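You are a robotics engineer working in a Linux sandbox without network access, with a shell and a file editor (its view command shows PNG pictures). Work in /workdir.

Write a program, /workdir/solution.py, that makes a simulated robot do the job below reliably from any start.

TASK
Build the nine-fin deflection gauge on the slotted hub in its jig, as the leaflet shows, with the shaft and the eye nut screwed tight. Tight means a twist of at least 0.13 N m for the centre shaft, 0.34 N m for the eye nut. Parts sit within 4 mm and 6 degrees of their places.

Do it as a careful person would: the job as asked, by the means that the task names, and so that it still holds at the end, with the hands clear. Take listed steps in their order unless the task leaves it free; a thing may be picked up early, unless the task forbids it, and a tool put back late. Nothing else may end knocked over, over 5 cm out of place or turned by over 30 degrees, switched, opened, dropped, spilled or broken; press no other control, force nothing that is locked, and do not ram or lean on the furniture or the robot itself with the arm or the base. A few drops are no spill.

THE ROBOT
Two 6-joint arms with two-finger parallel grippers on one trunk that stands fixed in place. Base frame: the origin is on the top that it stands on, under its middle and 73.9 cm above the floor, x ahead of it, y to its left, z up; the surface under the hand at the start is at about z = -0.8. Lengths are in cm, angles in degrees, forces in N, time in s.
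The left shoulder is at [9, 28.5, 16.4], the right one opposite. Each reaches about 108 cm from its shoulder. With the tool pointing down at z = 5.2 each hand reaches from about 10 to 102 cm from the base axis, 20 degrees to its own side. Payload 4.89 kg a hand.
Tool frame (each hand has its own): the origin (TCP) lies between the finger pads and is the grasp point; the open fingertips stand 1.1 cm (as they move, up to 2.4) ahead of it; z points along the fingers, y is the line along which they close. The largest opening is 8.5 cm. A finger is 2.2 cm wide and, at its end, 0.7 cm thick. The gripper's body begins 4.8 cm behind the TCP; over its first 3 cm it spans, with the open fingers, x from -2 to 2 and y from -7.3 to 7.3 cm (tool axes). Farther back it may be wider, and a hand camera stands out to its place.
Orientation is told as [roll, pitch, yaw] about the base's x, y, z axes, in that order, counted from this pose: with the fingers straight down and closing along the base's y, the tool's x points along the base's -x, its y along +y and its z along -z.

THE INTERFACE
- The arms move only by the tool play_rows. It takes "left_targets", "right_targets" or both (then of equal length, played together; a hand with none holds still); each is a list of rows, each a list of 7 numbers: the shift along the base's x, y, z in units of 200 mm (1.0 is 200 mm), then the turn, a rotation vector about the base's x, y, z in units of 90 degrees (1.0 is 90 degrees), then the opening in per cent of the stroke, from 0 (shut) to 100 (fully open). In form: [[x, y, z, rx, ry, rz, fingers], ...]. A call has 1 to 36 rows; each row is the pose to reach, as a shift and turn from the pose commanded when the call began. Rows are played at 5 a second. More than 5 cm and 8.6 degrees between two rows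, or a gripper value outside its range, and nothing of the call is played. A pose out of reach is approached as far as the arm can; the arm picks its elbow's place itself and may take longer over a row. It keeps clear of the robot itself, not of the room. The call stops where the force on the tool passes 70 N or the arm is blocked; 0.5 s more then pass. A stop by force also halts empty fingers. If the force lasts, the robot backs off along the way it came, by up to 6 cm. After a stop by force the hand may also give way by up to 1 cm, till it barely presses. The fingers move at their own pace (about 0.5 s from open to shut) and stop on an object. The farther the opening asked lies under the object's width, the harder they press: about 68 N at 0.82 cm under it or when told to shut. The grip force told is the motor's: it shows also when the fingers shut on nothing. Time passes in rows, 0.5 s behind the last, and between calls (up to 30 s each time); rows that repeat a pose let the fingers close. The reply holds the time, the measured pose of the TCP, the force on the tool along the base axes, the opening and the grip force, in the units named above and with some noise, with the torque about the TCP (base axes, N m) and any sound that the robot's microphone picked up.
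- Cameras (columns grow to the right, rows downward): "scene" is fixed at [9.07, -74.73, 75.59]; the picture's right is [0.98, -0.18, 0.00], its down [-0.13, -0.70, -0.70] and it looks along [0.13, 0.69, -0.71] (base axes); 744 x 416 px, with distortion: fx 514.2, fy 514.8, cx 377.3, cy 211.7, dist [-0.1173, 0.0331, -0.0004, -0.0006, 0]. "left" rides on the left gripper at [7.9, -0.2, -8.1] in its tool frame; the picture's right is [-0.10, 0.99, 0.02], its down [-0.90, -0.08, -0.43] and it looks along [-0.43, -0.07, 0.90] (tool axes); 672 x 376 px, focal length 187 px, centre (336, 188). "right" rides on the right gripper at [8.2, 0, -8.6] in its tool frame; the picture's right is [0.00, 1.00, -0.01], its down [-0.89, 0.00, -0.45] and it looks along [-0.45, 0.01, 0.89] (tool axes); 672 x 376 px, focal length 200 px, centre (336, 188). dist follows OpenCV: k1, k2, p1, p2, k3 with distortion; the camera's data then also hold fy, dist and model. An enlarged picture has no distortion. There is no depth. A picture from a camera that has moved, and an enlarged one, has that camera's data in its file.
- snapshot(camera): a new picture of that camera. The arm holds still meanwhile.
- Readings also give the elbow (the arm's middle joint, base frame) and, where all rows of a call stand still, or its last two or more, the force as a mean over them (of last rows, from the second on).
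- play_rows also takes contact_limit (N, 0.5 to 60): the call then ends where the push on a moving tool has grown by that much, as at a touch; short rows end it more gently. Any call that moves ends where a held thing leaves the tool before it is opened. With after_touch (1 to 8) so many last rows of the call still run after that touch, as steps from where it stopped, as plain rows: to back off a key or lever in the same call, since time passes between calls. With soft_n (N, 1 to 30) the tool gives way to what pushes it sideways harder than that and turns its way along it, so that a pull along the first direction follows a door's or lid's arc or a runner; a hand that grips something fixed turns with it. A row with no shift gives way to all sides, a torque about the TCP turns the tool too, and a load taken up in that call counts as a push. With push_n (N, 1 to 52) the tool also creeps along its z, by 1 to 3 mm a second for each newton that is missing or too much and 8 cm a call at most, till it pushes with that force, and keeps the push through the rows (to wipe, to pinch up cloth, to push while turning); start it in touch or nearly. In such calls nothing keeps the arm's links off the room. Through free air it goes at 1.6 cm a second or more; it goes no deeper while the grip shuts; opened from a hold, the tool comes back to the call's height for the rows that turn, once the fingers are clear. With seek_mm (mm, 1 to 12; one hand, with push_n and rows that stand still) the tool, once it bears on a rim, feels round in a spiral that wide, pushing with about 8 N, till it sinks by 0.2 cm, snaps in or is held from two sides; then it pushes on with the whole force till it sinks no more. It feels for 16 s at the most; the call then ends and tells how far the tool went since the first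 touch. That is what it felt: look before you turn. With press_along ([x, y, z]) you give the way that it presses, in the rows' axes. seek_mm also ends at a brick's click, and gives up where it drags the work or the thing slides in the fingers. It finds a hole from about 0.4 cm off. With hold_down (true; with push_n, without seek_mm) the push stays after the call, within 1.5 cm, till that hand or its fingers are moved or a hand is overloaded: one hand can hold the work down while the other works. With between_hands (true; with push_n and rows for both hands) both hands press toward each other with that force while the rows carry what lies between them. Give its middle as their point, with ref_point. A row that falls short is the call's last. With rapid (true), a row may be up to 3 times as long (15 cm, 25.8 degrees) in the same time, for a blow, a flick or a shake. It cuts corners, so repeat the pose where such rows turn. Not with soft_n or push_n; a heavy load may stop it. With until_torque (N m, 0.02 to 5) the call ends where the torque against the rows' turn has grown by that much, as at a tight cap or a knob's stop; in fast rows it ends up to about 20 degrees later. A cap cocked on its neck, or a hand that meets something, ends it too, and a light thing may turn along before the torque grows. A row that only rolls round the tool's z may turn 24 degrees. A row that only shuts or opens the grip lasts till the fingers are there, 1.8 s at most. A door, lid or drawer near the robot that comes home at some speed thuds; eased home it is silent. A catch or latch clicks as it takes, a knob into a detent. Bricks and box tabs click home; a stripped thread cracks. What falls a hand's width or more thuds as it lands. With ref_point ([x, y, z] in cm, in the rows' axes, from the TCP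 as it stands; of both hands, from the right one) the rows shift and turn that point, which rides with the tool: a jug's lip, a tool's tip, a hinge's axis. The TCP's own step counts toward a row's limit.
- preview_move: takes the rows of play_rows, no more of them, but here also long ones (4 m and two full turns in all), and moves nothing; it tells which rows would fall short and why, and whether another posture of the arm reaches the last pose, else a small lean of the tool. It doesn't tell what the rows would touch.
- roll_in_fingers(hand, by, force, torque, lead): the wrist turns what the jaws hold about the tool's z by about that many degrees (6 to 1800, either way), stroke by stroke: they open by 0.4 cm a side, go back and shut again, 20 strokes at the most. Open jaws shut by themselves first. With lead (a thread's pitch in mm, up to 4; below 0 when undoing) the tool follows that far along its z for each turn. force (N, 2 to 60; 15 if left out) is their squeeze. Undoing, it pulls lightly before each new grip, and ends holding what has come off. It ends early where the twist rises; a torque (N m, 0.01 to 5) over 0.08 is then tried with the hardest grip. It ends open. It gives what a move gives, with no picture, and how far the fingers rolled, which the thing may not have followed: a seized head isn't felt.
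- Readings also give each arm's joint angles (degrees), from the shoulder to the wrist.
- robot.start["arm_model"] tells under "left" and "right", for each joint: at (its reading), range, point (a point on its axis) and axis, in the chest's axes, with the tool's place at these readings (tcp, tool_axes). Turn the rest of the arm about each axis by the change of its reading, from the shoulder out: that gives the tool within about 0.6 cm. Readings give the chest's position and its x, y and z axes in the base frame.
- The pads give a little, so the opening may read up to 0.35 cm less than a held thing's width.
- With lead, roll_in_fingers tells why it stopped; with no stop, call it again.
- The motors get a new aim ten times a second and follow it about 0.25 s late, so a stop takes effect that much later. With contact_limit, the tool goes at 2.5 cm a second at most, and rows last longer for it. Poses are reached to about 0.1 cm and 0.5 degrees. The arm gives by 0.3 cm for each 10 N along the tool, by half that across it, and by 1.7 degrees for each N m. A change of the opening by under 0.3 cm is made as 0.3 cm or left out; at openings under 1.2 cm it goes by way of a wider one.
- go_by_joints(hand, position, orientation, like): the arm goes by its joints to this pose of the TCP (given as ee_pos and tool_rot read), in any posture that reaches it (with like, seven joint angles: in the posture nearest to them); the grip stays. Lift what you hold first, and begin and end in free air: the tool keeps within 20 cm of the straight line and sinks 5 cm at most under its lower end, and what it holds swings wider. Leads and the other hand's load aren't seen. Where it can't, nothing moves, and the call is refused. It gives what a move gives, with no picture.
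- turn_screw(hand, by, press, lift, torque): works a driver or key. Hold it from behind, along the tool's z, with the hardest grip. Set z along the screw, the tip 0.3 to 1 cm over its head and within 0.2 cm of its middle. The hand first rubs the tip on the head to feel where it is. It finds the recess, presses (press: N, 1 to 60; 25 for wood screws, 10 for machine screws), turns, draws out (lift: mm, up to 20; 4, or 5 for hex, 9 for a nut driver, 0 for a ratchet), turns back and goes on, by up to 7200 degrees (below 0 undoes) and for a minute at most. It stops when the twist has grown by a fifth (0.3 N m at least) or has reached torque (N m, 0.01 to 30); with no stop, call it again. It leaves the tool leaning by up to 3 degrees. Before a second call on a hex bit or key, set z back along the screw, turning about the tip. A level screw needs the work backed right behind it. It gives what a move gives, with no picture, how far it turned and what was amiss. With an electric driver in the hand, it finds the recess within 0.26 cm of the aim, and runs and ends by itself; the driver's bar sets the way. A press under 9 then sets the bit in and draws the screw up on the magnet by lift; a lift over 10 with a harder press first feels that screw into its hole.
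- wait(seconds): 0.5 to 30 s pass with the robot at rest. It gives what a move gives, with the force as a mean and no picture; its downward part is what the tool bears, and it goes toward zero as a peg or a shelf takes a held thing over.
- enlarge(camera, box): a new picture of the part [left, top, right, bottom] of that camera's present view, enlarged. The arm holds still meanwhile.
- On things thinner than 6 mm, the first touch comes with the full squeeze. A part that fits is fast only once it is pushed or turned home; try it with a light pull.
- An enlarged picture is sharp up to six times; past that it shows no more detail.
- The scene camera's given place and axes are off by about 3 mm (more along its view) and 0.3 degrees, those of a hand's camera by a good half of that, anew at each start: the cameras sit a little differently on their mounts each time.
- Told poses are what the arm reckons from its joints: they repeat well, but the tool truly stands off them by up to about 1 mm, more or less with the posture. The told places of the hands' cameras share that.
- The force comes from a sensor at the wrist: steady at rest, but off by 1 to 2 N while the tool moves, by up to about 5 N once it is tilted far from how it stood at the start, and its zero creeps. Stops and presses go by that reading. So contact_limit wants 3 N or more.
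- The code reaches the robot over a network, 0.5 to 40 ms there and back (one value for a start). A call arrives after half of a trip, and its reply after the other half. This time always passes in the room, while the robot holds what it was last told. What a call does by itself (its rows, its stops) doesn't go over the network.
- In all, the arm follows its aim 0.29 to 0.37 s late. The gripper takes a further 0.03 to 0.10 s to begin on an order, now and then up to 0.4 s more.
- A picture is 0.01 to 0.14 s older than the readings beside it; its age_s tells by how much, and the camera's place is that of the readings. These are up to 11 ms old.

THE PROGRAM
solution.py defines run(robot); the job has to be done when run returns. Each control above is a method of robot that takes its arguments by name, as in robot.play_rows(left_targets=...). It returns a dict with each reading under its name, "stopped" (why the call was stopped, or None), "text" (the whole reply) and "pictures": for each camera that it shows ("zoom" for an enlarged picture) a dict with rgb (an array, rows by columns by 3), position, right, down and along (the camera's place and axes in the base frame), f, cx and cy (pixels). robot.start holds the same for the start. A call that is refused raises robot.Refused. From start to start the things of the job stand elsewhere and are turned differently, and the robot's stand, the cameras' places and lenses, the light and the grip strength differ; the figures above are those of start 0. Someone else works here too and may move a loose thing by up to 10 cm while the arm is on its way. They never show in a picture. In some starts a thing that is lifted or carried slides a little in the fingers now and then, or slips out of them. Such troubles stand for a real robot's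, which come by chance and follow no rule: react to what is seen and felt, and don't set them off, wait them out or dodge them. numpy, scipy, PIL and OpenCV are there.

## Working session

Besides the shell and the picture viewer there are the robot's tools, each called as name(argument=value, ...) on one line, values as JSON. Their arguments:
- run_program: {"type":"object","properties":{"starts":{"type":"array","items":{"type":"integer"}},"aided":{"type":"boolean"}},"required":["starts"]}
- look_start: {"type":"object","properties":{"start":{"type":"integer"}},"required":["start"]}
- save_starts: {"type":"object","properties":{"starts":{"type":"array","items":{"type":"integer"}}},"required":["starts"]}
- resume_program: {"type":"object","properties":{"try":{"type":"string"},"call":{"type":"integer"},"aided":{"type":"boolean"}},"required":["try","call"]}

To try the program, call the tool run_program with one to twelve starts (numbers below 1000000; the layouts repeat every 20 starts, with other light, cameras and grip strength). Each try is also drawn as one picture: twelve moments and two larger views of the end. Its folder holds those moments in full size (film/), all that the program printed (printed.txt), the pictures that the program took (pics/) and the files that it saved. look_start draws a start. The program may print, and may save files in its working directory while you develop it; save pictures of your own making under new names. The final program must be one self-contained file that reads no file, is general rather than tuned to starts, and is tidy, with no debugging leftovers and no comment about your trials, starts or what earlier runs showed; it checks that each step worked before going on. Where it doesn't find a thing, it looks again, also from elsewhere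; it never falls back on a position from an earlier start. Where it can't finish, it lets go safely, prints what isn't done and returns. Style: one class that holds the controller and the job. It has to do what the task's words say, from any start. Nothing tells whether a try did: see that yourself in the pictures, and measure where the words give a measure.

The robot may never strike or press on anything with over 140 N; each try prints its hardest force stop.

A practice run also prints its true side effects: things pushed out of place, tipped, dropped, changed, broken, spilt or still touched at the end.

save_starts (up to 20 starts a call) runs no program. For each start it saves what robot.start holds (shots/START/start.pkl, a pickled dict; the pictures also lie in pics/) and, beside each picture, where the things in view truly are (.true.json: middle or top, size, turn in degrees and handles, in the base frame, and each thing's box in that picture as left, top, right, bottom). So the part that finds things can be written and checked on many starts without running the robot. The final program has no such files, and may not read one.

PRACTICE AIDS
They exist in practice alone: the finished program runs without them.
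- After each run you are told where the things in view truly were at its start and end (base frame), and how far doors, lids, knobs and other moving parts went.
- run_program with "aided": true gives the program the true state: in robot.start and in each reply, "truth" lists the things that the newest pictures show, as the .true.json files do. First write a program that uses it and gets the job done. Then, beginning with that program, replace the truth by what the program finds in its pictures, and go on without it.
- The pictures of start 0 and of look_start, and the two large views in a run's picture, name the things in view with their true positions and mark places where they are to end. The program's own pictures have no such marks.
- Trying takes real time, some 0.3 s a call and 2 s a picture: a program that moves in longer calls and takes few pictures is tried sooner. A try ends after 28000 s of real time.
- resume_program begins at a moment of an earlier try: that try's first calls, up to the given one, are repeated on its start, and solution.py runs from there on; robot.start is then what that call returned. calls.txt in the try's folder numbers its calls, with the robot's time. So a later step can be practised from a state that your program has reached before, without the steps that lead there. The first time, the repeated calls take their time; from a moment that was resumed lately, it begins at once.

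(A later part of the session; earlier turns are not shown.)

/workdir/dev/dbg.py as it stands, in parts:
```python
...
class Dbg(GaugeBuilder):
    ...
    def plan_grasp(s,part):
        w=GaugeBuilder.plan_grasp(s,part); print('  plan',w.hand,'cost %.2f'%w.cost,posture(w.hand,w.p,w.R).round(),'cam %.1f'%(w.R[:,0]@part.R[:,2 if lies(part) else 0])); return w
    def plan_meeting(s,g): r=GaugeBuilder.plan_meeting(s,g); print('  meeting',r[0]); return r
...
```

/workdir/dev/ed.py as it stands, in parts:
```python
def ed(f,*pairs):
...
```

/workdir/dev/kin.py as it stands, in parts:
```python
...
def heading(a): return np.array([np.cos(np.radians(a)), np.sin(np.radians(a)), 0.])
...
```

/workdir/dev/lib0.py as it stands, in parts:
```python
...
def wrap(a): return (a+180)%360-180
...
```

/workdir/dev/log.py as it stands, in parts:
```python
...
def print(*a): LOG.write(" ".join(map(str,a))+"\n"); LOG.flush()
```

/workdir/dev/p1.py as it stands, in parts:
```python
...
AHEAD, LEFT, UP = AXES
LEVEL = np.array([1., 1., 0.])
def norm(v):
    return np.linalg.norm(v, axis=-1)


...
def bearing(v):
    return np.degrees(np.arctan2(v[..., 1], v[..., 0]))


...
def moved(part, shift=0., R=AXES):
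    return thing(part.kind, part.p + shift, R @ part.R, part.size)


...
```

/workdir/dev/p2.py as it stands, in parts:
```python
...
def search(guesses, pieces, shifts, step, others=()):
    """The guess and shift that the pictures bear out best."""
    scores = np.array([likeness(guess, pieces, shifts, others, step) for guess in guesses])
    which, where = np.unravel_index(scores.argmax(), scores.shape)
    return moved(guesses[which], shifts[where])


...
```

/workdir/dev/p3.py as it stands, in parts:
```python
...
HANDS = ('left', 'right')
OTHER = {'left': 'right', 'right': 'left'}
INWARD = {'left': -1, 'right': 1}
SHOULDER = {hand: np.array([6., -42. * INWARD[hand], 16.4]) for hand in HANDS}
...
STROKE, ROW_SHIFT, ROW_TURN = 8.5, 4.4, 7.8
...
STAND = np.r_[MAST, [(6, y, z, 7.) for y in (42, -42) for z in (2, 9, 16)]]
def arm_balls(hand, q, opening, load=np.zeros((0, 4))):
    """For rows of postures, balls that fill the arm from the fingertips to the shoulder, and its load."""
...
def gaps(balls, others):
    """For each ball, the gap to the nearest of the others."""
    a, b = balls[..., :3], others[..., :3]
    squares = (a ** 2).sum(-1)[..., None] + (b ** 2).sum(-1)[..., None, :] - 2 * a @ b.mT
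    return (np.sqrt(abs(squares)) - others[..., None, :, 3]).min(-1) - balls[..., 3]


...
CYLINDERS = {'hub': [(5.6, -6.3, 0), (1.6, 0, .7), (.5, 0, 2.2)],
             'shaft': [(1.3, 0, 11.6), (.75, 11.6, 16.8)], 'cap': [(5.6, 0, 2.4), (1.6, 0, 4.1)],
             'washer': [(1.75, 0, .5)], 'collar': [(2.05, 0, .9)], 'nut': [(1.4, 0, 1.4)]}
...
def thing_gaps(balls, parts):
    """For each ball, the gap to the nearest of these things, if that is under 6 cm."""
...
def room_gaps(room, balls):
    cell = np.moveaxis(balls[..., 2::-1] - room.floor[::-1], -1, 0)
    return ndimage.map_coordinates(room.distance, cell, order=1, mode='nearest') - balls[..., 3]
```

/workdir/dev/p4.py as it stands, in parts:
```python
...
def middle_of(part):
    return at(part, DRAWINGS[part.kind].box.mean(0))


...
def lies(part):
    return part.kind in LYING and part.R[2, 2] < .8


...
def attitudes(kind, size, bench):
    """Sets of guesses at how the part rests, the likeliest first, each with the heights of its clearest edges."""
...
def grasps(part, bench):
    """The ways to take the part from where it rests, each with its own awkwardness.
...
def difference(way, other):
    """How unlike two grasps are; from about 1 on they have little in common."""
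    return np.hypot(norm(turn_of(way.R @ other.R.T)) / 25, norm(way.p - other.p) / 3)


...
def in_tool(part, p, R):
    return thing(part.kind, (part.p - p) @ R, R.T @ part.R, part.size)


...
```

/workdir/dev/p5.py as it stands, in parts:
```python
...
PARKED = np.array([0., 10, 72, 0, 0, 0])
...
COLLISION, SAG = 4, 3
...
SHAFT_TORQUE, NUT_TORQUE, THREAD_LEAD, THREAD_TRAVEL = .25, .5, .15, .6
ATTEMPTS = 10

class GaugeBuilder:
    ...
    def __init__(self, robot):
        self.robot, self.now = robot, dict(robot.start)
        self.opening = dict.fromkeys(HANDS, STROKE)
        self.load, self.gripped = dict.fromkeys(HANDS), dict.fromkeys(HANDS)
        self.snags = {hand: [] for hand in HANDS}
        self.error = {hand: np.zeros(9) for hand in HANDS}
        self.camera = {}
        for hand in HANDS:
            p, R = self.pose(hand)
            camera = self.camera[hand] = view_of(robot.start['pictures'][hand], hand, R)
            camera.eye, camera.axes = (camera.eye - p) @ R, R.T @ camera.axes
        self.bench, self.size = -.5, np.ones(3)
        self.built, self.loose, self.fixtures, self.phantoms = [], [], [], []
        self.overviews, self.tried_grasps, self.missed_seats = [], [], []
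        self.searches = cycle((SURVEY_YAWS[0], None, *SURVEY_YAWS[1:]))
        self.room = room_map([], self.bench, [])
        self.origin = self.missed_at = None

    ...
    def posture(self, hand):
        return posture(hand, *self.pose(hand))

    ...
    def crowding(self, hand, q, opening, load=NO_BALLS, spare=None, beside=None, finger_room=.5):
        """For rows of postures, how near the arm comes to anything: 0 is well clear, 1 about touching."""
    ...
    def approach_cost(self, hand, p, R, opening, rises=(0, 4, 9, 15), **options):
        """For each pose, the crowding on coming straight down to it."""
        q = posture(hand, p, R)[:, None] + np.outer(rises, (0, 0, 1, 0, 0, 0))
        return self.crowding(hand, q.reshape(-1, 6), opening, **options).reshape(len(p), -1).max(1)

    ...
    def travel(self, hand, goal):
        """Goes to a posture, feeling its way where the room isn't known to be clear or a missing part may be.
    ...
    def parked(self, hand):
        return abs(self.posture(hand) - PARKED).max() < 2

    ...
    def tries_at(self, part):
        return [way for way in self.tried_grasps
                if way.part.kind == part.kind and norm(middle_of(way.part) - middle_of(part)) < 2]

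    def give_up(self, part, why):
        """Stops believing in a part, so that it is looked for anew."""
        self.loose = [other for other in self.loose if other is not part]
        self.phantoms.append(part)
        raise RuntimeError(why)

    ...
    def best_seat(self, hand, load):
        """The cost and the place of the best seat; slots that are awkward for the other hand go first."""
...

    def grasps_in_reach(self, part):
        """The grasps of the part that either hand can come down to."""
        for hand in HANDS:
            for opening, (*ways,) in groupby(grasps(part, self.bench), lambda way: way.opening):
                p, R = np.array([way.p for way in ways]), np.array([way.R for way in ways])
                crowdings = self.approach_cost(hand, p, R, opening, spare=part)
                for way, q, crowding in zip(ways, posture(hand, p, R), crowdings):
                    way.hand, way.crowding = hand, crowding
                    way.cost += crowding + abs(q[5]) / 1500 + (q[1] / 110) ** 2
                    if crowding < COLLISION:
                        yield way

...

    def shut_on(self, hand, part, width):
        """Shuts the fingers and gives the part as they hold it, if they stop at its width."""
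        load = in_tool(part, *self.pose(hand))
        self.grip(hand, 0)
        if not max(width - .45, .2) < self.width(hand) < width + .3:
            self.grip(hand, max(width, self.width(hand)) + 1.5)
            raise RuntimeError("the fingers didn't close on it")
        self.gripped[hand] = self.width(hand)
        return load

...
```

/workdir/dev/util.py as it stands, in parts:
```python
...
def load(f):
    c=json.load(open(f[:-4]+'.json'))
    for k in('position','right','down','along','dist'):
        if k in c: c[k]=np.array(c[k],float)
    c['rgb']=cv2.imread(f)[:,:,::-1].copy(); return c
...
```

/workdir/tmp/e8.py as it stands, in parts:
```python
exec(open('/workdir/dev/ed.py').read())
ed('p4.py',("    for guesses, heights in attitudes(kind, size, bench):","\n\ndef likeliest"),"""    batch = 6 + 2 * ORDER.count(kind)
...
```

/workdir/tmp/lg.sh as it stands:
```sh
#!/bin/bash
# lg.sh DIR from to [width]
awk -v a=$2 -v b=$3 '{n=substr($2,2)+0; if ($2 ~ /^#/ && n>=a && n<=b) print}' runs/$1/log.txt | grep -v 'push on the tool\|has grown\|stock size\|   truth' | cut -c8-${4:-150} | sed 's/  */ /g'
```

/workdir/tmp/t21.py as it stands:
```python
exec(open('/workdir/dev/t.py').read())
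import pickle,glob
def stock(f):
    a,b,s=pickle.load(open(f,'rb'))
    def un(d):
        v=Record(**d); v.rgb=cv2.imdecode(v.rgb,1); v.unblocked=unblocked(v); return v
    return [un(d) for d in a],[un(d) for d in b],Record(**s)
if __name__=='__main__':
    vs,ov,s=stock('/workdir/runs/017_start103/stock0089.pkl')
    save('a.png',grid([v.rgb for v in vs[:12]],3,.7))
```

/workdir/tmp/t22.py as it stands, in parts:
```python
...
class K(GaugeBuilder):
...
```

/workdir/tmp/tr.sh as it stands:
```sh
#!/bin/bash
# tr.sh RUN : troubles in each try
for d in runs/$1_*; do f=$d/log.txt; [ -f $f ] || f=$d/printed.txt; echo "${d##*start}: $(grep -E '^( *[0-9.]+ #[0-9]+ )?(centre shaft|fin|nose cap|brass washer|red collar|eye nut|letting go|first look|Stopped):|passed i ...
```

```bash
cd /workdir; tmp/tr.sh 050; tmp/lg.sh 050_start455 0 140 170 | head -70
```

```text
455: #433 eye nut: it slipped out of the fingers;
```

```bash
cd /workdir; tmp/lg.sh 050_start455 414 560 170 | head -70
```

```text
#414 MOUNT nut 14 cpu 1
#414 plan left cost 1.25 [-62. 41. 3. -17. 10. 29.] cam -0.9
#419 measure 0.75 nut at [23.19 -6.54 0.29] tilt 100.6 yaw -31
#419 plan left cost 1.24 [-62. 41. 3. -17. 10. 29.] cam -0.9
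#421 measure 0.69 nut at [23.19 -6.54 0.28] tilt 101.8 yaw -33
#427 lower short -0.47 push [-0.5 -0.2 0. ]
#429 shut 2.49 of 2.44 [-0.4, -0.8, -0.7] 71.4
#432 meeting [ 8.58 35.75 29.85 40.29 -44.24 -140.78]
#433 > play_rows ['heard: thud', 'stopped in row 27 (left hand): the held thing left the tool; the commanded pose is now the measured one']
#433 eye nut: it slipped out of the fingers
#435 MOUNT nut 14 cpu 5
#445 detect nut 1 -> 1 best left 0.39
#445 1.13 nut at [15.08 26.96 0.32] tilt 101.6 yaw -140
#445 plan right cost 3.00 [ 66. 80. 3. 28. 12. 157.] cam -0.7
#450 measure 0.68 nut at [15.05 27.03 0.21] tilt 102.6 yaw -140
#450 plan right cost 3.05 [ 65. 84. 3. 39. 16. 162.] cam -0.6
#453 measure 0.63 nut at [15.05 27.03 0.35] tilt 102.2 yaw -140
#459 lower short -0.45 push [ 0.5 -0.8 0. ]
#461 shut 2.49 of 2.44 [-0.4, -0.5, 1.4] 71.8
#464 meeting [ 50.32 25.5 29.28 -78.98 14.42 2.78]
#467 sight 0.24 nut at [23.79 11.58 29.74] tilt 63.7 yaw 68
#469 sight 0.34 nut at [23.94 11.73 29.45] tilt 66.3 yaw 69
#472 shut 0.93 of 0.86 [0.8, 2.4, -0.5] 72.1
#477 realign 0.63 cap at [31.12 -2.82 16.37] tilt 0.0 yaw 14
#477 moved [-0.04 0.03 -0. ] q [-46. 50. 30. -0. -0. 80.] held nut at [31.13 -2.9 28.06] tilt 0.1 yaw -146
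#482 lower short 0.40 push [ 0.4 -0.7 1.9]
#487 lower short 0.80 push [ 0.2 -1.3 1.5]
#492 lower short 0.42 push [ 0. -1.4 2.6]
#495 lower short 0.42 push [-0.4 -0.8 2. ]
#500 sits 0.59 nut at [31.13 -2.89 23.06] tilt 0.5 yaw 155
#500 sits True [ 0.01 -0.08 0.52]
#504 shut 0.96 of 0.86 [0.9, 0.8, 0.1] 71.9
#512 shut 0.96 of 0.86 [1.0, -1.0, -1.7] 71.8
#521 shut 0.96 of 0.86 [0.1, -0.4, 0.1] 71.9
#530 shut 0.93 of 0.86 [-0.3, 0.4, -0.5] 71.4
#539 shut 0.96 of 0.86 [0.3, -0.4, 0.4] 72.3
#548 shut 0.96 of 0.86 [-0.5, 0.7, -0.8] 71.5
#557 shut 0.96 of 0.86 [-1.0, 0.2, 0.1] 71.8
```

```bash
cd /workdir; ls runs/050_start455/*.jpg runs/049_start454/*sight* runs/048_start442/*sight*; grep -h "sight" runs/049_start454/log.txt runs/048_start442/log.txt; python - <<'E'
import cv2,glob,numpy as np
fs=sorted(glob.glob('runs/050_start455/*sight*'))[-1:]+sorted(glob.glob('runs/049_start454/*sight*'))[-1:]+sorted(glob.glob('runs/048_start442/*sight*'))[-1:]
ims=[cv2.imread(f) for f in fs]; print([i.shape for i in ims])
cv2.imwrite('tmp/v1.png',np.vstack(ims))
E
```

```text
runs/048_start442/o0418_sight_nut.jpg
runs/048_start442/o0420_sight_nut.jpg
runs/049_start454/o0416_sight_nut.jpg
runs/049_start454/o0418_sight_nut.jpg
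runs/050_start455/o0419_m_nut.jpg
runs/050_start455/o0421_m_nut.jpg
runs/050_start455/o0450_m_nut.jpg
runs/050_start455/o0453_m_nut.jpg
runs/050_start455/o0467_sight_nut.jpg
runs/050_start455/o0469_sight_nut.jpg
runs/050_start455/o0477_realign_cap.jpg
runs/050_start455/o0500_sits_nut.jpg
runs/050_start455/o0618_sits_nut.jpg
 900.2 #416   sight 0.43 nut at [23.78 11.43 29.75] tilt 64.9 yaw 65
 904.2 #418   sight 0.44 nut at [23.64 11.51 29.71] tilt 65.2 yaw 70
 907.9 #418   sight 0.55 nut at [41.92 11.63 29.32] tilt 34.8 yaw 151
 911.8 #420   sight 0.63 nut at [41.96 11.69 29.35] tilt 34.6 yaw 151
[(362, 652, 3), (362, 654, 3), (362, 650, 3)]Traceback (most recent call last):
  File "<stdin>", line 4, in <module>
    return _nx.concatenate(arrs, 0, dtype=dtype, casting=casting)
           ~~~~~~~~~~~~~~~^^^^^^^^^^^^^^^^^^^^^^^^^^^^^^^^^^^^^^^
ValueError: all the input array dimensions except for the concatenation axis must match exactly, but along dimension 1, the array at index 0 has size 652 and the array at index 1 has size 654
```

View /workdir/tmp/v1.png

```text
The path /workdir/tmp/v1.png does not exist. Please provide a valid path.
```

```bash
cd /workdir; python - <<'E'
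import cv2,glob,numpy as np
fs=sorted(glob.glob('runs/050_start455/*sight*'))[-1:]+sorted(glob.glob('runs/049_start454/*sight*'))[-1:]+sorted(glob.glob('runs/048_start442/*sight*'))[-1:]
ims=[cv2.imread(f)[:,:650] for f in fs]
cv2.imwrite('tmp/v1.png',np.vstack(ims))
E
```

```text
(no output)
```

View /workdir/tmp/v1.png

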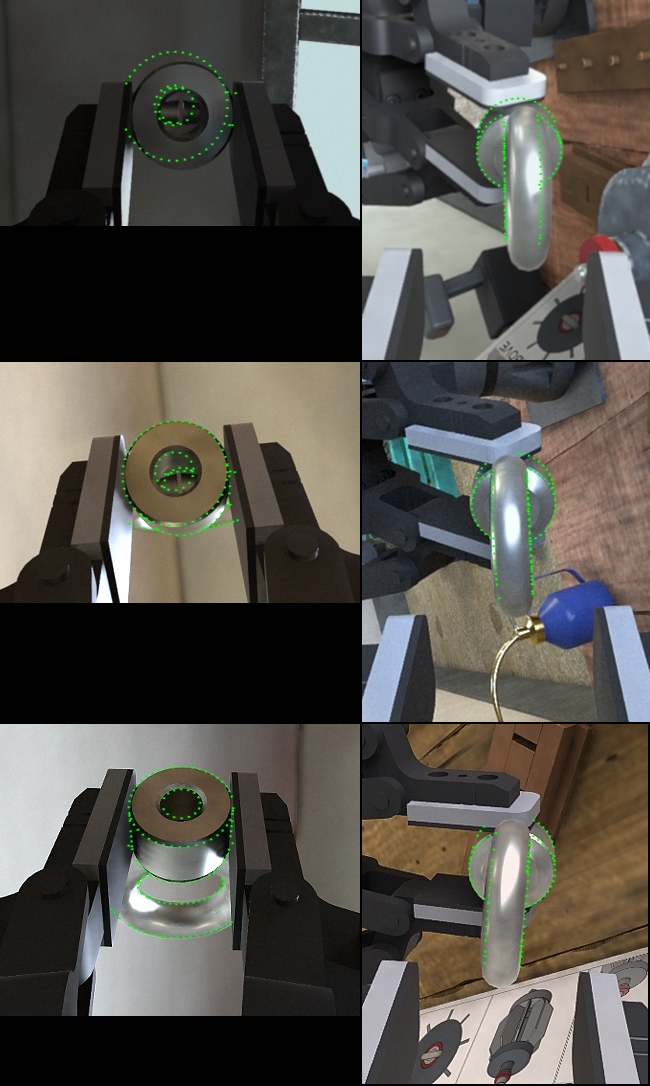

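```bash
cd /workdir; cat dev/p3.py; cat tmp/rv.py; cat tmp/t64.py
```

```text
# ---------------------------------------------------------------- the arms

HANDS = ('left', 'right')
OTHER = {'left': 'right', 'right': 'left'}
INWARD = {'left': -1, 'right': 1}
SHOULDER = {hand: np.array([6., -42. * INWARD[hand], 16.4]) for hand in HANDS}
UPPER_ARM, FOREARM, WRIST_ASIDE, WRIST_AHEAD, TOOL_LENGTH = 42.5, 39.2, 13.4, 10., 24.2
STROKE, ROW_SHIFT, ROW_TURN = 8.5, 4.4, 7.8
FINGERS_DOWN = np.diag([-1., 1., -1.])


def downward(yaw, tilt=0.):
    return turn(UP, yaw) @ turn(LEFT, tilt) @ FINGERS_DOWN


def fingertip(opening):
    """How far the fingertips stand ahead of the TCP."""
    return np.sqrt(5.7 ** 2 - (opening / 2 - .62) ** 2) - 3.3


def posture(hand, p, R):
    """Poses in the arm's own terms: azimuth, stretch, height, and the wrist's pitch, roll and spin."""
    wrist = p - TOOL_LENGTH * R[..., 2] - SHOULDER[hand]
    radius = np.maximum(norm(wrist[..., :2]), WRIST_ASIDE + .1)
    azimuth = bearing(wrist) - INWARD[hand] * np.degrees(np.arcsin(WRIST_ASIDE / radius))
    angles = Rotation.from_matrix(turn(UP, -azimuth) @ R @ FINGERS_DOWN).as_euler('YXZ', degrees=True)
    return np.stack([wrap(azimuth), np.sqrt(radius ** 2 - WRIST_ASIDE ** 2), p[..., 2], *angles.T], -1)


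def poses(hand, q):
    """The tool's places and axes for rows of postures."""
    R = turn(UP, q[:, 0]) @ Rotation.from_euler('YXZ', q[:, 3:], degrees=True).as_matrix() @ FINGERS_DOWN
    p = SHOULDER[hand] + q[:, 1:2] * heading(q[:, 0]) + WRIST_ASIDE * heading(q[:, 0] + 90 * INWARD[hand])
    return (p + TOOL_LENGTH * R[:, :, 2]) * LEVEL + q[:, 2:3] * UP, R


def wrist_in_plane(q):
    """How far ahead of and above the shoulder the forearm ends."""
    pitch, roll = np.radians(q[:, 3:5].T)
    return (q[:, 1] - WRIST_AHEAD * np.cos(pitch),
            q[:, 2] + TOOL_LENGTH * np.cos(pitch) * np.cos(roll) + WRIST_AHEAD * np.sin(pitch) - SHOULDER['left'][2])


def overreach(q):
    ahead, above = wrist_in_plane(q)
    return np.maximum(ahead - np.sqrt(np.maximum((UPPER_ARM + FOREARM - .7) ** 2 - above ** 2, 0)), 0)


def barred(q):
    """Which postures are out of reach, folded too tightly, or so near a singular one that the arm might flip."""
    return ((overreach(q) > .01) | (np.hypot(*wrist_in_plane(q)) < 15.8) | (q[:, 1] < 8)
            | (abs(q[:, 4:]) > (62, 171)).any(1))


def arm_angles(q):
    """The upper arm's lean and the elbow's bend."""
    ahead, above = wrist_in_plane(q)
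    span = np.clip(np.hypot(ahead, above), 4, UPPER_ARM + FOREARM - 1e-6)
    lean = np.arctan2(ahead, above) - np.arccos((span ** 2 + UPPER_ARM ** 2 - FOREARM ** 2) / (2 * span * UPPER_ARM))
    return np.degrees([lean, np.arccos((span ** 2 - UPPER_ARM ** 2 - FOREARM ** 2) / (2 * UPPER_ARM * FOREARM))])


def between(hand, start, end):
    """Rows of postures within reach from the start to the end, the last one twice."""
    def rows(count):
        q = np.linspace(start, end, count + 1)
        q[:, 1] -= overreach(q)
        return q
    p, R = poses(hand, rows(20))
    longest = max(norm(np.diff(p, axis=0)).max() / ROW_SHIFT, norm(turn_of(R[1:] @ R[:-1].mT)).max() / ROW_TURN)
    q = rows(int(20 * longest) + 1)
    return np.r_[q[1:], q[-1:]]


def through(hand, *corners):
    legs = [between(hand, a, b) for a, b in pairwise(corners) if abs(a - b).max() > 1e-6]
    return np.concatenate(legs or [corners[:1]])


def hand_balls(opening):
    """Balls that fill the fingers (first), the gripper and its camera, in the tool's axes."""
    tip, half = fingertip(opening), opening / 2
    finger = (.4, .4, .4), (.5, 1.2, .5), (.65, 2.2, .65), (.7, 3.3, .7), (1.4, 4.5, .7), (2.6, 5.1, .7), (4.1, 5.7, .7)
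    fingers = [(x * (1.1 - r), y * (half + out), tip - back, r)
               for x, y, (out, back, r) in product((1, -1), (1, -1), finger)]
    links = [(0, y * across, z, 2) for y, (across, z) in
             product((1, -1), ((2.9 + .6 * half, tip - 7.4), (4.2 + .25 * half, -7), (1.5, -6.8), (4.3, -9.5)))]
    body = [(0, 0, -12, 4), (0, 0, -15, 4.4), (0, 0, -19, 4.2), (0, 0, -24.2, 4.5),
            (8.2, 0, -9, 2.1), (5.5, 0, -12, 2), (-4.3, 0, -12.5, 2.2)]
    return np.array(fingers + links + body)


FINGERS, HAND, LOWER_ARM, ELBOW, TRUNK = np.s_[:, :28], np.s_[:, :47], np.s_[:, :53], np.s_[:, 53:55], np.s_[:, 53:]
MAST = np.array([(0, 0, 1, 6), (0, 0, 8, 6)] + [(2 - z / 5, 0, z, 3.) for z in range(14, 100, 4)])
STAND = np.r_[MAST, [(6, y, z, 7.) for y in (42, -42) for z in (2, 9, 16)]]


def arm_balls(hand, q, opening, load=np.zeros((0, 4))):
    """For rows of postures, balls that fill the arm from the fingertips to the shoulder, and its load."""
    p, R = poses(hand, q)
    out, aside = heading(q[:, 0]), heading(q[:, 0] + 90 * INWARD[hand])
    ahead, above = wrist_in_plane(q)
    lean = np.radians(arm_angles(q)[0])[:, None]
    wrist = SHOULDER[hand] + ahead[:, None] * out + above[:, None] * UP
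    upper = UPPER_ARM * (np.sin(lean) * out + np.cos(lean) * UP)
    elbow = SHOULDER[hand] + upper
    links = ([((wrist + WRIST_ASIDE * aside + p - TOOL_LENGTH * R[:, :, 2]) / 2, 4.2)]
             + [(wrist + d * aside, 5) for d in (WRIST_ASIDE, 6.5, -.5)]
             + [(wrist + t * (elbow - wrist), 4.2) for t in np.arange(1, 7) / 7]
             + [(elbow + d * aside, 6) for d in (2.7, 14.5)]
             + [(SHOULDER[hand] + 13.8 * aside + t * upper, 5.2) for t in np.arange(1, 6) / 6]
             + [(SHOULDER[hand] + d * aside, 6) for d in (6, 11, 15.8)])
    links = np.stack([np.c_[centre, np.full(len(q), r)] for centre, r in links], 1)

    def carried(balls):
        return np.concatenate([p[:, None] + balls[:, :3] @ R.mT,
                               np.broadcast_to(balls[:, 3:], (len(q), len(balls), 1))], 2)
    return np.concatenate([carried(hand_balls(opening)), links], 1), carried(load)


def gaps(balls, others):
    """For each ball, the gap to the nearest of the others."""
    a, b = balls[..., :3], others[..., :3]
    squares = (a ** 2).sum(-1)[..., None] + (b ** 2).sum(-1)[..., None, :] - 2 * a @ b.mT
    return (np.sqrt(abs(squares)) - others[..., None, :, 3]).min(-1) - balls[..., 3]


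# ---------------------------------------------------------------- the room

CEILING, ELBOW_ROOM = 34, 66
CYLINDERS = {'hub': [(5.6, -6.3, 0), (1.6, 0, .7), (.5, 0, 2.2)],
             'shaft': [(1.3, 0, 11.6), (.75, 11.6, 16.8)], 'cap': [(5.6, 0, 2.4), (1.6, 0, 4.1)],
             'washer': [(1.75, 0, .5)], 'collar': [(2.05, 0, .9)], 'nut': [(1.4, 0, 1.4)]}
BOXES = {'fin': [((0, -.3, 0), (2.3, .3, 14.3)), ((0, -.3, 2.2), (5.15, .3, 12.1))],
         'rack': [((-3.2, -2.8, -.8), (5.4, 2.8, 0)), ((-2.1, -2.15, -.8), (4.35, 2.15, 1.85))],
         'nut': [((-2.3, -.5, 1.4), (2.3, .5, 5.9))],
         'board': [((-12.3, -3.43, 0), (12.3, 3.43, BOARD_HEIGHT)), ((-9.6, -.6, 0), (9.6, .6, 2.55))],
         'jig': [((-5.2, -7.4, 0), (5.2, 7.4, 1.5))]}


def block_gap(excess):
    return norm(np.maximum(excess, 0)) + np.minimum(excess.max(-1), 0)


def thing_gaps(balls, parts):
    """For each ball, the gap to the nearest of these things, if that is under 6 cm."""
    flat = balls.reshape(-1, 4)
    gap = np.full(len(flat), 6.)
    for part in parts:
        near = np.flatnonzero(norm(flat[:, :3] - part.p) < 26 + flat[:, 3])
        q, (wide, _, tall) = (flat[near, :3] - part.p) @ part.R, part.size
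        excesses = [np.c_[norm(q[:, :2]) - r * wide, np.maximum(low * tall - q[:, 2], q[:, 2] - high * tall)]
                    for r, low, high in CYLINDERS.get(part.kind, ())]
        excesses += [np.maximum(low * part.size - q, q - high * part.size) for low, high in BOXES.get(part.kind, ())]
        for excess in excesses:
            gap[near] = np.minimum(gap[near], block_gap(excess) - flat[near, 3])
    return gap.reshape(balls.shape[:-1])


def hulls(part):
    """The corners of the blocks that enclose the thing."""
    rim = heading(np.arange(12) * 30.)
    return ([at(part, np.concatenate([r * rim + z * UP for z in ends])) for r, *ends in CYLINDERS.get(part.kind, ())]
            + [at(part, list(product(*zip(*box)))) for box in BOXES.get(part.kind, ())])


def bare_wood(view, z):
    """The pixels that have the colour of the bench top."""
    red, green, blue = cv2.split(np.log(blur(view.rgb.astype(np.float32), .8) + 3))
    hues = red - blue, green - (red + blue) / 2
    middle = np.array([5, -40, z]), (45, 80), 1
    valid = from_above(view, view.unblocked, *middle) > 0
    on_bench = [from_above(view, hue, *middle)[valid] for hue in hues]
    counts, *edges = np.histogram2d(*on_bench, 80, ((.1, 1.7), (-.4, .4)))
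    cell = np.unravel_index(blur(counts, 2.5).argmax(), counts.shape)
    warm, tint = (hue - edge[i:i + 2].mean() for hue, edge, i in zip(hues, edges, cell))
    mask = ((warm > -.16) & (warm < .22) & (abs(tint) < .08)).astype(np.uint8)
    return cv2.morphologyEx(cv2.medianBlur(mask, 3), cv2.MORPH_OPEN, np.ones((5, 5))) * view.unblocked


def room_map(views, z, parts):
    """From each 1 cm cell the distance to anything unknown, below zero inside it.

    Something stands wherever the views show neither bare wood nor a known thing, and it is taken
    to reach up as far as no view sees the wood through it.  Beyond the bench it counts as a wall.
    """
    floor, cells = CORNER + z * UP, EXTENT[:2]
    clear, covered = np.zeros(EXTENT[::-1], np.uint8), np.zeros(cells[::-1], np.uint8)
    for view in views:
        other = view.unblocked * (1 - view.wood)
        for corners in (corners for part in parts for corners in hulls(part)):
            pixels = cv2.convexHull(np.clip(project(view, corners), -9999, 9999).round().astype(np.int32))
            cv2.polylines(cv2.fillConvexPoly(other, pixels, 0), [pixels], True, 0, 5)
        covered += from_above(view, other, floor, cells, 1)
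        for level in range(min(CEILING, int(view.eye[2] - z - 3))):
            clear[level] += from_above(view, view.wood, floor + level * UP, cells, 1)
    x, y = np.meshgrid(*(CORNER[i] + np.arange(cells[i]) for i in (0, 1)))
    foot = (covered >= 3 + 3 * clear[0].astype(int)) & (x > np.where(abs(abs(y) - 42) < 11, 17, 8))
    foot = ndimage.binary_opening(foot, np.ones((3, 3)))
    near, taken = ndimage.binary_dilation(foot), np.zeros(clear.shape, bool)
    taken[0] = foot
    for level in range(1, CEILING):
        taken[level] = ndimage.binary_dilation(taken[level - 1]) & (near if level < 22 else foot) & (clear[level] == 0)
    if len(wood := np.argwhere(ndimage.binary_opening(clear[0] > covered, np.ones((7, 7))))):
        bench = cv2.fillConvexPoly(np.zeros_like(covered), cv2.convexHull(wood[:, ::-1].astype(np.int32)), 1)
        taken |= foot & (bench == 0)
    distance = ndimage.distance_transform_edt(~taken) - ndimage.distance_transform_edt(taken)
    return Record(floor=floor, distance=distance.astype(np.float32))


def room_gaps(room, balls):
    cell = np.moveaxis(balls[..., 2::-1] - room.floor[::-1], -1, 0)
    return ndimage.map_coordinates(room.distance, cell, order=1, mode='nearest') - balls[..., 3]
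__name__='x'; exec(open('/workdir/tmp/t21.py').read()); exec(open('/workdir/tmp/t22.py').read().split('\n',1)[1])
import re,json
def pic(d,call,k):
    d='/workdir/runs/'+d; calls=[int(l.split()[0]) for l in open(d+'/calls.txt') if 'enlarge' in l or 'snapshot' in l]
    files=sorted((f for f in glob.glob(d+'/pics/*.json') if '/000_' not in f),key=lambda f:int(os.path.basename(f).split('_')[0]))
    f=files[calls.index(call)]; q=json.load(open(f)); q['rgb']=cv2.imread(f[:-4]+'png')[:,:,::-1].copy()
    v=view_of(q,'left',AXES); v.unblocked=unblocked(v); return v
def states(d): return sorted(int(f[-8:-4]) for f in glob.glob(f'/workdir/runs/{d}/state*.pkl'))
def pic2(d,c,k,hand=None):
    v=pic(d,c,None)
    if hand is None: hand=min(HANDS,key=lambda h:abs(np.log(v.f/k.camera[h].f)*0)+norm((v.told_axes@k.camera[h].axes.T)[:,2]+UP))
    cam=k.camera[hand]; v.tool=v.told_axes@cam.axes.T; v.hand=hand; v.tcp=v.told_eye-v.tool@cam.eye+k.error[hand][6:]; remount(v,k.error[hand]); return v
__name__='x'; exec(open('/workdir/tmp/rv.py').read())
import time,collections
rng=np.random.default_rng(1); res=[]
for d in sorted(glob.glob('/workdir/runs/040_start43*')+glob.glob('/workdir/runs/044_start44*')):
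    d=os.path.basename(d); L=open(f'/workdir/runs/{d}/log.txt').read(); a=int(re.search(r'#(\d+) MOUNT nut',L)[1]); k=K(d,a); k.tried_grasps=[]
    board=[f for f in k.fixtures if f.kind=='board']; nut=[p for p in k.loose if p.kind=='nut']
    if not board or not nut: print(d,'no board/nut'); continue
    post=min((at(board[0],(s*9.2,0,0)) for s in (1,-1)),key=lambda p:norm(p-nut[0].p)); G=attitudes('nut',k.size,k.bench)[0][0]; s=''
    n=0
    while n<25:
        g=G[rng.integers(len(G))]; g=moved(g,(post+rng.uniform(4.5,9)*heading(rng.uniform(0,360))-middle_of(g))*LEVEL)
        balls=np.r_[np.c_[at(g,[(1.8*c,0,EYE_HEIGHT+1.8*sn) for c,sn,_ in heading(np.arange(16)*22.5)]),np.full(16,.48*k.size[0])],np.c_[at(g,[(x,0,z) for x in(-1.37,0,1.37) for z in (0,1.4)])-.4*UP,np.zeros(6)]]
        gap=min(thing_gaps(balls,k.fixtures+k.built).min(),gaps(balls,STAND).min(),room_gaps(k.room,balls).min())
        if gap<0 or gap>.4: continue
        n+=1; k.loose=[g]; W=list(k.grasps_in_reach(g)); eye=[w for w in W if w.width>3.5]
        b=min(W,key=lambda w:w.cost) if W else None; e=min(eye,key=lambda w:w.cost) if eye else None
        res.append((e.crowding if e else 9,b.crowding if b else 9,b and b.width<3.5))
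        if res[-1][1]>1.2: s+=' %.1f@%s'%(res[-1][1],middle_of(g)[:2].round())
    print(d,'post',post[:2].round(),'true nut',local(board[0],middle_of(nut[0]))[:2].round(1),s)
r=np.array(res,float); print('eye only bad',(r[:,0]>1.2).mean(),'with base bad',(r[:,1]>1.2).mean(),'base chosen',np.nanmean(r[:,2]))
```

```bash
cd /workdir; cat > tmp/t70.py <<'E'
__name__='x'; exec(open('/workdir/tmp/rv.py').read())
rng=np.random.default_rng(1)
k=K('049_start455',503); k.tried_grasps=[]; k.loose=[]
def best(part,az):
    r=9
    for hand in HANDS:
        q=PARKED.copy(); q[0]=az*INWARD[OTHER[hand]]
        b=arm_balls(OTHER[hand],q[None],STROKE)[0][0]
        for opening,(*ways,) in groupby(grasps(part,k.bench),lambda w:w.opening):
            p,R=np.array([w.p for w in ways]),np.array([w.R for w in ways])
            r=min(r,k.approach_cost(hand,p,R,opening,spare=part,beside=b).min())
    return r
for hand in HANDS:
  print(hand,[(az,round(k.crowding(hand,(PARKED+(az*INWARD[hand],0,0,0,0,0))[None],STROKE)[0],1)) for az in range(-90,91,15)])
AZ=(0,30,60,90,-30,-60,-90)
G=attitudes('nut',k.size,k.bench)[0][0]
g=min(G,key=lambda g:abs(wrap(bearing(g.R[:,2])+149))); g=moved(g,((11.2,33.88,0)-middle_of(g))*LEVEL); print('455',[round(best(g,a),1) for a in AZ])
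for kind,att in(('nut',0),('fin',1),('collar',0),('shaft',1)):
  G=attitudes(kind,k.size,k.bench)[att][0]; res=[]
  while len(res)<40:
    g=G[rng.integers(len(G))]; rr=rng.uniform(9,20); g=moved(g,(SHOULDER['left']+rr*heading(rng.uniform(-130,20))-middle_of(g))*LEVEL)
    if thing_gaps(STAND+(0,0,0,.5),[g]).min()<0: continue
    res.append([rr]+[best(g,a) for a in AZ])
  r=np.array(res); print(kind,'bad by az',(r[:,1:]>2).mean(0).round(2),'any',(r[:,1:].min(1)>2).mean())
E
OMP_NUM_THREADS=1 timeout 550 python tmp/t70.py
```

```text
left [(-90, np.float64(0.6)), (-75, np.float64(0.0)), (-60, np.float64(0.0)), (-45, np.float64(0.0)), (-30, np.float64(0.0)), (-15, np.float64(0.0)), (0, np.float64(0.0)), (15, np.float64(0.0)), (30, np.float64(0.0)), (45, np.float64(0.0)), (60, np.float64(0.0)), (75, np.float64(0.0)), (90, np.float64(0.0))]
right [(-90, np.float64(0.4)), (-75, np.float64(0.0)), (-60, np.float64(0.0)), (-45, np.float64(0.0)), (-30, np.float64(0.0)), (-15, np.float64(0.0)), (0, np.float64(0.0)), (15, np.float64(0.0)), (30, np.float64(0.0)), (45, np.float64(0.0)), (60, np.float64(0.0)), (75, np.float64(0.0)), (90, np.float64(0.0))]
455 [9, np.float64(8.5), np.float64(5.9), np.float64(5.9), 9, 9, 9]
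nut bad by az [0.2  0.18 0.1  0.02 0.32 0.25 0.18] any 0.025
fin bad by az [0.05 0.   0.   0.   0.12 0.12 0.1 ] any 0.0
collar bad by az [0.38 0.32 0.2  0.05 0.35 0.2  0.12] any 0.0
shaft bad by az [0.4  0.3  0.12 0.1  0.57 0.38 0.35] any 0.075
```

```bash
cd /workdir; grep -n "MOUNT nut" runs/049_start452/log.txt | head; a=$(grep -m1 "MOUNT nut" runs/049_start452/log.txt | sed -E 's/.*#([0-9]+).*/\1/'); tmp/lg.sh 049_start452 90 99 150 | grep -v "fin at"; tmp/lg.sh 049_start452 $a 560 230; python - <<'E'
import json,glob,numpy as np
# nearest approach of each loose part to the arms' bases, over the saved starts
for d in sorted(glob.glob('/workdir/shots/*'),key=lambda d:(int(d.split('/')[-1])%20,int(d.split('/')[-1]))):
    T={}
    for f in glob.glob(d+'/**/*.true.json',recursive=True):
        j=json.load(open(f)); j=j if isinstance(j,list) else j.get('things',j)
        for t in j:
            if t['name'] in('eye nut','red collar','brass washer','nose cap','centre shaft'): T[t['name']]=t['centre']
    s=[(n,np.round(c[:2]).tolist(),round(min(np.hypot(c[0]-6,c[1]-y) for y in(42,-42)))) for n,c in T.items()]
    s=[x for x in s if x[2]<24]
    if s: print(d.split('/')[-1],s)
E
```

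```text
170: 826.8 #383 MOUNT nut 14 cpu 90
174: 832.7 #386 MOUNT nut 14 cpu 90
177: 847.0 #394 MOUNT nut 14 cpu 91
189: 965.6 #469 MOUNT nut 14 cpu 139
#97 detect cap 1 -> 1 best left 0.44
#97 1.71 cap at [12.97 7.64 1.35] tilt 0.0 yaw 0
#97 detect collar 1 -> 1 best left 0.78
#97 1.57 collar at [39.6 -2.38 -0.15] tilt 0.0 yaw 0
#97 detect shaft 1 -> 1 best left 0.41
#97 1.44 shaft at [ 16.2 -14.24 8.28] tilt 0.0 yaw -0
#97 detect fin 9 -> 9 best left 0.52
#97 detect nut 1 -> 1 best left 0.53
#97 0.66 nut at [ 10.39 -28.72 2.32] tilt 0.0 yaw -121
#97 detect washer 1 -> 1 best left 0.69
#97 1.48 washer at [ 31.07 -18.42 -0.24] tilt 0.0 yaw 0
#97 fixtures [('jig', [29.8, -6.3, -0.3], 177), ('board', [11.3, -20.7, -0.3], 53)]
#97 MOUNT shaft 1 cpu 62
#97 plan right cost 0.16 [43. 26. 14. 0. 0. -3.] cam -0.8
#383 sits 0.77 collar at [29.82 -6.38 19.48] tilt 0.1 yaw -63
#383 sits True [ 0.05 -0.05 -0.17]
#383 MOUNT nut 14 cpu 90
#383 plan right cost 2.20 [ 36. 23. 4. 28. -12. -159.] cam -0.9
#385 measure 0.26 nut at [ 10.28 -28.12 2.33] tilt 1.2 yaw -130
#385 eye nut: it isn't where it seemed to be
#386 MOUNT nut 14 cpu 90
#393 > play_rows ["right hand out of reach, approached as far as the arm can: row 20 (row 20: the arm would meet the robot's body; short by 2.1 cm an"]
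#394 eye nut: the arm didn't get there
#394 MOUNT nut 14 cpu 91
#397 slowly 6
#401 slowly 4
#454 detect nut 1 -> 0 best left 0.64
#464 detect nut 1 -> 1 best left 0.69
#464 0.80 nut at [ 1.11 -23.25 1. ] tilt 72.5 yaw -76
#464 plan right cost 1.68 [ 79. 28. 3. 28. -12. -158.] cam -1.0
#468 measure 0.39 nut at [ 0.5 -24.58 0.88] tilt 73.9 yaw 46
#468 eye nut: neither hand can get at it
#469 MOUNT nut 14 cpu 139
#472 slowly 6
#476 slowly 3
#529 detect nut 1 -> 1 best left 0.52
#529 1.32 nut at [ 1.4 -24.6 0.96] tilt 115.0 yaw 123
#529 plan right cost 2.33 [ 81. 28. 2. 27. -13. 24.] cam -1.0
#533 measure 0.72 nut at [ 1.34 -24.62 0.87] tilt 114.4 yaw 124
#533 plan right cost 2.40 [ 81. 28. 2. 27. -13. 24.] cam -1.0
#535 measure 0.73 nut at [ 1.34 -24.63 0.88] tilt 114.5 yaw 124
#541 lower short -0.23 push [ 0.5 -0.6 -0.7]
#543 shut 4.24 of 4.08 [0.2, 0.0, 5.6] 67.3
#546 meeting [ 19.63 33.83 30.76 -40.41 33.29 19.24]
#548 sight 0.34 nut at [41.63 -0.21 29.67] tilt 33.0 yaw 144
#550 sight 0.32 nut at [41.64 -0.23 29.68] tilt 32.9 yaw 146
#553 shut 0.96 of 0.87 [2.3, 2.2, -2.3] 67.8
#558 realign 0.65 cap at [29.79 -6.28 16.96] tilt 0.0 yaw 17
#558 moved [ 0.02 0.05 -0. ] q [-49. 52. 31. 0. 0. 86.] held nut at [29.78 -6.34 28.72] tilt 0.2 yaw -143
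0 [('red collar', [18.0, -30.0], 17), ('centre shaft', [25.0, 33.0], 21)]
20 [('red collar', [18.0, -30.0], 17), ('centre shaft', [25.0, 33.0], 21)]
1 [('red collar', [18.0, -24.0], 21)]
101 [('red collar', [18.0, -24.0], 21)]
3 [('red collar', [22.0, -37.0], 17)]
23 [('red collar', [22.0, -37.0], 17)]
43 [('red collar', [22.0, -37.0], 17)]
103 [('red collar', [22.0, -37.0], 17)]
1003 [('red collar', [22.0, -37.0], 17)]
105 [('brass washer', [4.0, -26.0], 16)]
145 [('brass washer', [4.0, -26.0], 16)]
165 [('brass washer', [4.0, -26.0], 16)]
185 [('brass washer', [4.0, -26.0], 16)]
205 [('brass washer', [4.0, -26.0], 16)]
225 [('brass washer', [4.0, -26.0], 16)]
245 [('brass washer', [4.0, -26.0], 16)]
285 [('brass washer', [4.0, -26.0], 16)]
6 [('nose cap', [19.0, 26.0], 21), ('red collar', [18.0, -28.0], 19)]
106 [('nose cap', [19.0, 26.0], 21), ('red collar', [18.0, -28.0], 19)]
7 [('brass washer', [18.0, -28.0], 19), ('red collar', [26.0, -41.0], 20)]
107 [('brass washer', [18.0, -28.0], 19)]
12 [('eye nut', [1.0, -24.0], 18)]
13 [('nose cap', [14.0, 24.0], 20), ('eye nut', [27.0, -32.0], 23)]
14 [('eye nut', [21.0, -26.0], 22)]
15 [('centre shaft', [16.0, -22.0], 22)]
17 [('brass washer', [22.0, -52.0], 19), ('red collar', [23.0, -27.0], 23)]
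```

```bash
cd /workdir; rm -rf tmp/dev_049; cp -r dev tmp/dev_049; cat dev/ed.py; grep -n "PARKED\|parked" dev/p*.py; grep -n "def K" -A8 tmp/t2[12].py
```

```text
def ed(f,*pairs):
    f='/workdir/dev/'+f; s=open(f).read()
    for a,b in zip(pairs[::2],pairs[1::2]):
        if isinstance(a,tuple):
            assert s.count(a[0])==1,(a,s.count(a[0])); i=s.index(a[0]); j=s.index(a[1],i+1) if a[1] else len(s); s=s[:i]+b+s[j:]
        else:
            assert s.count(a)==1,(a,s.count(a)); s=s.replace(a,b)
    open(f,'w').write(s)
dev/p5.py:3:PARKED = np.array([0., 10, 72, 0, 0, 0])
dev/p5.py:112:            beside = arm_balls(OTHER[hand], PARKED[None], STROKE)[0][0]
dev/p5.py:203:    def parked(self, hand):
dev/p5.py:204:        return abs(self.posture(hand) - PARKED).max() < 2
dev/p5.py:207:        if not self.parked(hand):
dev/p5.py:208:            self.travel(hand, PARKED)
dev/p5.py:428:        ways, resting = list(self.grasps_in_reach(part)), {hand: self.parked(hand) for hand in HANDS}
```

```bash
cd /workdir; grep -rn "def K(" tmp/*.py | head -3; python - <<'E'
exec(open('/workdir/dev/ed.py').read())
ed('p5.py',
"""PARKED = np.array([0., 10, 72, 0, 0, 0])
""","""PARKED = np.array([0., 10, 72, 0, 0, 0])
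# the azimuths to which a parked arm may be turned when its shoulder is over a part
TURNED_AWAY = (90, -60)
""",
"""        self.snags = {hand: [] for hand in HANDS}
""","""        self.parking, self.snags = dict.fromkeys(HANDS, PARKED), {hand: [] for hand in HANDS}
""",
"arm_balls(OTHER[hand], PARKED[None], STROKE)[0][0]","arm_balls(OTHER[hand], self.parking[OTHER[hand]][None], STROKE)[0][0]",
"abs(self.posture(hand) - PARKED)","abs(self.posture(hand) - self.parking[hand])",
"self.travel(hand, PARKED)","self.travel(hand, self.parking[hand])",
("    def grasps_in_reach(self, part):","    def shut_on("),
'''    def parkings(self, hand, part):
        """The postures, with their costs, in which this arm can wait while the other one takes the part."""
        yield PARKED, 0
        if norm((middle_of(part) - SHOULDER[hand]) * LEVEL) < 24:
            for azimuth in TURNED_AWAY:
                swing = np.linspace(PARKED, [azimuth * INWARD[hand], *PARKED[1:]], 10)
                if self.crowding(hand, swing, STROKE).max() < .5:
                    yield swing[-1], .6

    def grasps_in_reach(self, part):
        """The grasps of the part that either hand can come down to."""
        for hand, idle in OTHER.items():
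            for parking, cost in self.parkings(idle, part):
                beside = arm_balls(idle, parking[None], STROKE)[0][0]
                for opening, (*ways,) in groupby(grasps(part, self.bench), lambda way: way.opening):
                    p, R = np.array([way.p for way in ways]), np.array([way.R for way in ways])
                    crowdings = self.approach_cost(hand, p, R, opening, spare=part, beside=beside)
                    for way, q, crowding in zip(ways, posture(hand, p, R), crowdings):
                        way.hand, way.parking, way.crowding = hand, {hand: PARKED, idle: parking}, crowding
                        way.cost += cost + crowding + abs(q[5]) / 1500 + (q[1] / 110) ** 2
                        if crowding < COLLISION:
                            yield way

    def plan_grasp(self, part):
        """Settles on the hand and the grasp that keep clearest of everything and differ from those that failed."""
        ways, resting = list(self.grasps_in_reach(part)), {hand: self.parked(hand) for hand in HANDS}
        if not ways:
            self.give_up(part, 'neither hand can get at it')
        for way in ways:
            way.cost += .1 * resting[way.hand] + sum(.3 + 2 * np.exp(-difference(old, way) ** 2)
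                                                     for old in self.tries_at(part) if old.hand == way.hand)
            if part.kind == 'fin' and not lies(part):
                way.cost += self.best_seat(way.hand, in_tool(part, way.p, way.R))[0]
        best = min(ways, key=lambda way: way.cost)
        self.parking = best.parking
        return best

''',
"ATTEMPTS = 10","ATTEMPTS = 12")
ed('dbg.py',"print('  plan',w.hand,","print('  plan',w.hand,'park %d'%w.parking[OTHER[w.hand]][0],")
E
sed -n 1,30p tmp/t21.py | cut -c1-260; sed -n 1,20p tmp/t22.py | cut -c1-300
```

```text
exec(open('/workdir/dev/t.py').read())
import pickle,glob
def stock(f):
    a,b,s=pickle.load(open(f,'rb'))
    def un(d):
        v=Record(**d); v.rgb=cv2.imdecode(v.rgb,1); v.unblocked=unblocked(v); return v
    return [un(d) for d in a],[un(d) for d in b],Record(**s)
if __name__=='__main__':
    vs,ov,s=stock('/workdir/runs/017_start103/stock0089.pkl')
    save('a.png',grid([v.rgb for v in vs[:12]],3,.7))
exec(open('/workdir/dev/t.py').read())
import pickle
class K(GaugeBuilder):
    def __init__(s,d,n):
        vars(s).update(pickle.load(open(f'/workdir/runs/{d}/state{n:04d}.pkl','rb'))); z=np.load(f'/workdir/runs/{d}/room.npz'); s.room=Record(floor=z['floor'],distance=z['distance'].astype(np.float32))
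        s.P={h:tuple(a[0] for a in poses(h,PARKED[None])) for h in HANDS}
    def pose(s,h): return s.P[h]
    def width(s,h): return s.opening[h]
    def play(s,h,p,R,**o):
        q=posture(h,p,R); b=arm_balls(h,q,s.opening[h])[0]; o=s.arm(OTHER[h])
        D=norm(b[:,:,None,:3]-o[:,:3])-b[:,:,None,3]-o[:,3]; i=np.unravel_index(D.argmin(),D.shape)
        print('   ',h,'rows',len(p),'top %.0f'%p[:,2].max(),'gap %.1f'%D.min(),[int(k) for k in i],'crowd %.2f'%s.crowding(h,q,s.opening[h],beside=o).max(),'end',q[-1].round()); s.P[h]=p[-1],R[-1]
if __name__=='__main__':
  for P in ([0.,10,72,0,0,0],):
    PARKED=np.array(P); print(P)
    k=K('017_start107',397); part=[p for p in k.loose if p.kind=='collar'][0]; w=k.plan_grasp(part); print(w.hand,w.cost)
    k.opening[w.hand]=w.opening; k.go(w.hand,w.hover,w.R); k.load[w.hand]=in_tool(part,w.p,w.R); seat=k.best_seat(w.hand,k.load[w.hand])[1]; p,R=carrying(k.load[w.hand],seat); k.go(w.hand,p+4*UP,R)
    import glob; n=sorted(int(f[-8:-4]) for f in glob.glob('/workdir/runs/017_start109/state*.pkl') if int(f[-8:-4])<317)[-1]
    k=K('017_start109',n); part=[p for p in k.loose if p.kind=='fin'][0]; w=k.plan_grasp(part); print(w.hand,w.cost)
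    k.opening[w.hand]=w.opening; k.go(w.hand,w.hover,w.R); k.load[w.hand]=in_tool(part,w.p,w.R); k.loose=[p for p in k.loose if p is not part]; seat=k.best_seat(w.hand,k.load[w.hand])[1]; p,R=carrying(k.load[w.hand],seat); k.go(w.hand,p+5.5*UP,R)
```

```bash
cd /workdir; sed -i "s/        s.P={h:tuple/        s.parking=dict.fromkeys(HANDS,PARKED); s.P={h:tuple/" tmp/t22.py; cat > tmp/t71.py <<'E'
__name__='x'; exec(open('/workdir/tmp/rv.py').read())
import time
rng=np.random.default_rng(1); seen=set(); res=[]
for d in sorted(glob.glob('/workdir/runs/049_*')+glob.glob('/workdir/runs/044_*'),key=lambda d:int(d[-3:])%20):
    d=os.path.basename(d); lay=int(d[-3:])%20
    if lay in seen: continue
    seen.add(lay); L=open(f'/workdir/runs/{d}/log.txt').read(); s=''
    for kind in('shaft','cap','washer','collar','nut'):
        a=int(re.search(r'#(\d+) MOUNT '+kind,L)[1]); k=K(d,a); k.tried_grasps=[]; k.snags={h:[] for h in HANDS}
        for part in [p for p in k.loose if p.kind==kind]:
            if min(norm((part.p-S)*LEVEL) for S in SHOULDER.values())>26: continue
            w=k.plan_grasp(part); s+=' | %s %s park %d cost %.1f'%(kind,w.hand,w.parking[OTHER[w.hand]][0],w.cost)
            if kind in('cap','washer','collar'):
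                others=[p for p in k.loose if p is not part]; n=0
                while n<8:
                    g=moved(part,rng.uniform(4,10)*heading(rng.uniform(0,360))); b=np.array([[*g.p+UP,CYLINDERS[kind][0][0]]])
                    if min(thing_gaps(b,k.fixtures+k.built+others).min(),gaps(b,STAND).min()-1,room_gaps(k.room,b).min())<.5: continue
                    n+=1; k.loose=others+[g]; k.parking=dict.fromkeys(HANDS,PARKED); W=list(k.grasps_in_reach(g))
                    res.append((min([w.crowding for w in W if not w.parking[OTHER[w.hand]][0]]+[9]),min([w.crowding for w in W]+[9])))
                    if res[-1][1]>1.5: s+=' bad %.1f@%s'%(res[-1][1],g.p[:2].round())
    print(lay,s,flush=True)
r=np.array(res); print(len(r),(r>1.5).mean(0),(r>4).mean(0))
E
OMP_NUM_THREADS=1 timeout 570 python tmp/t71.py
```

```text
0  | shaft left park 0 cost 0.2 | collar left park 90 cost 1.1
1  | collar right park 0 cost 0.5
2  | collar left park 90 cost 1.0
3  | collar left park 0 cost 0.6
4  | cap left park 0 cost 0.1
5  | washer left park 90 cost 1.1
6  | cap left park 0 cost 0.5 | collar left park 90 cost 1.1
7  | cap left park 0 cost 0.5 | washer right park 0 cost 1.1 | collar left park 0 cost 0.7 | nut right park 0 cost 0.5
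8 
9  | cap left park 0 cost 1.1
10 
11 
12  | nut left park 90 cost 1.8
13  | cap left park 0 cost 0.5 | nut left park 0 cost 0.6
14  | cap left park 0 cost 0.5 | nut left park 0 cost 0.8
15  | shaft right park 0 cost 0.1
16 
17  | washer right park 0 cost 1.1 | collar left park 0 cost 0.5
18 
19 
128 [0.031 0.   ] [0.023 0.   ]
```

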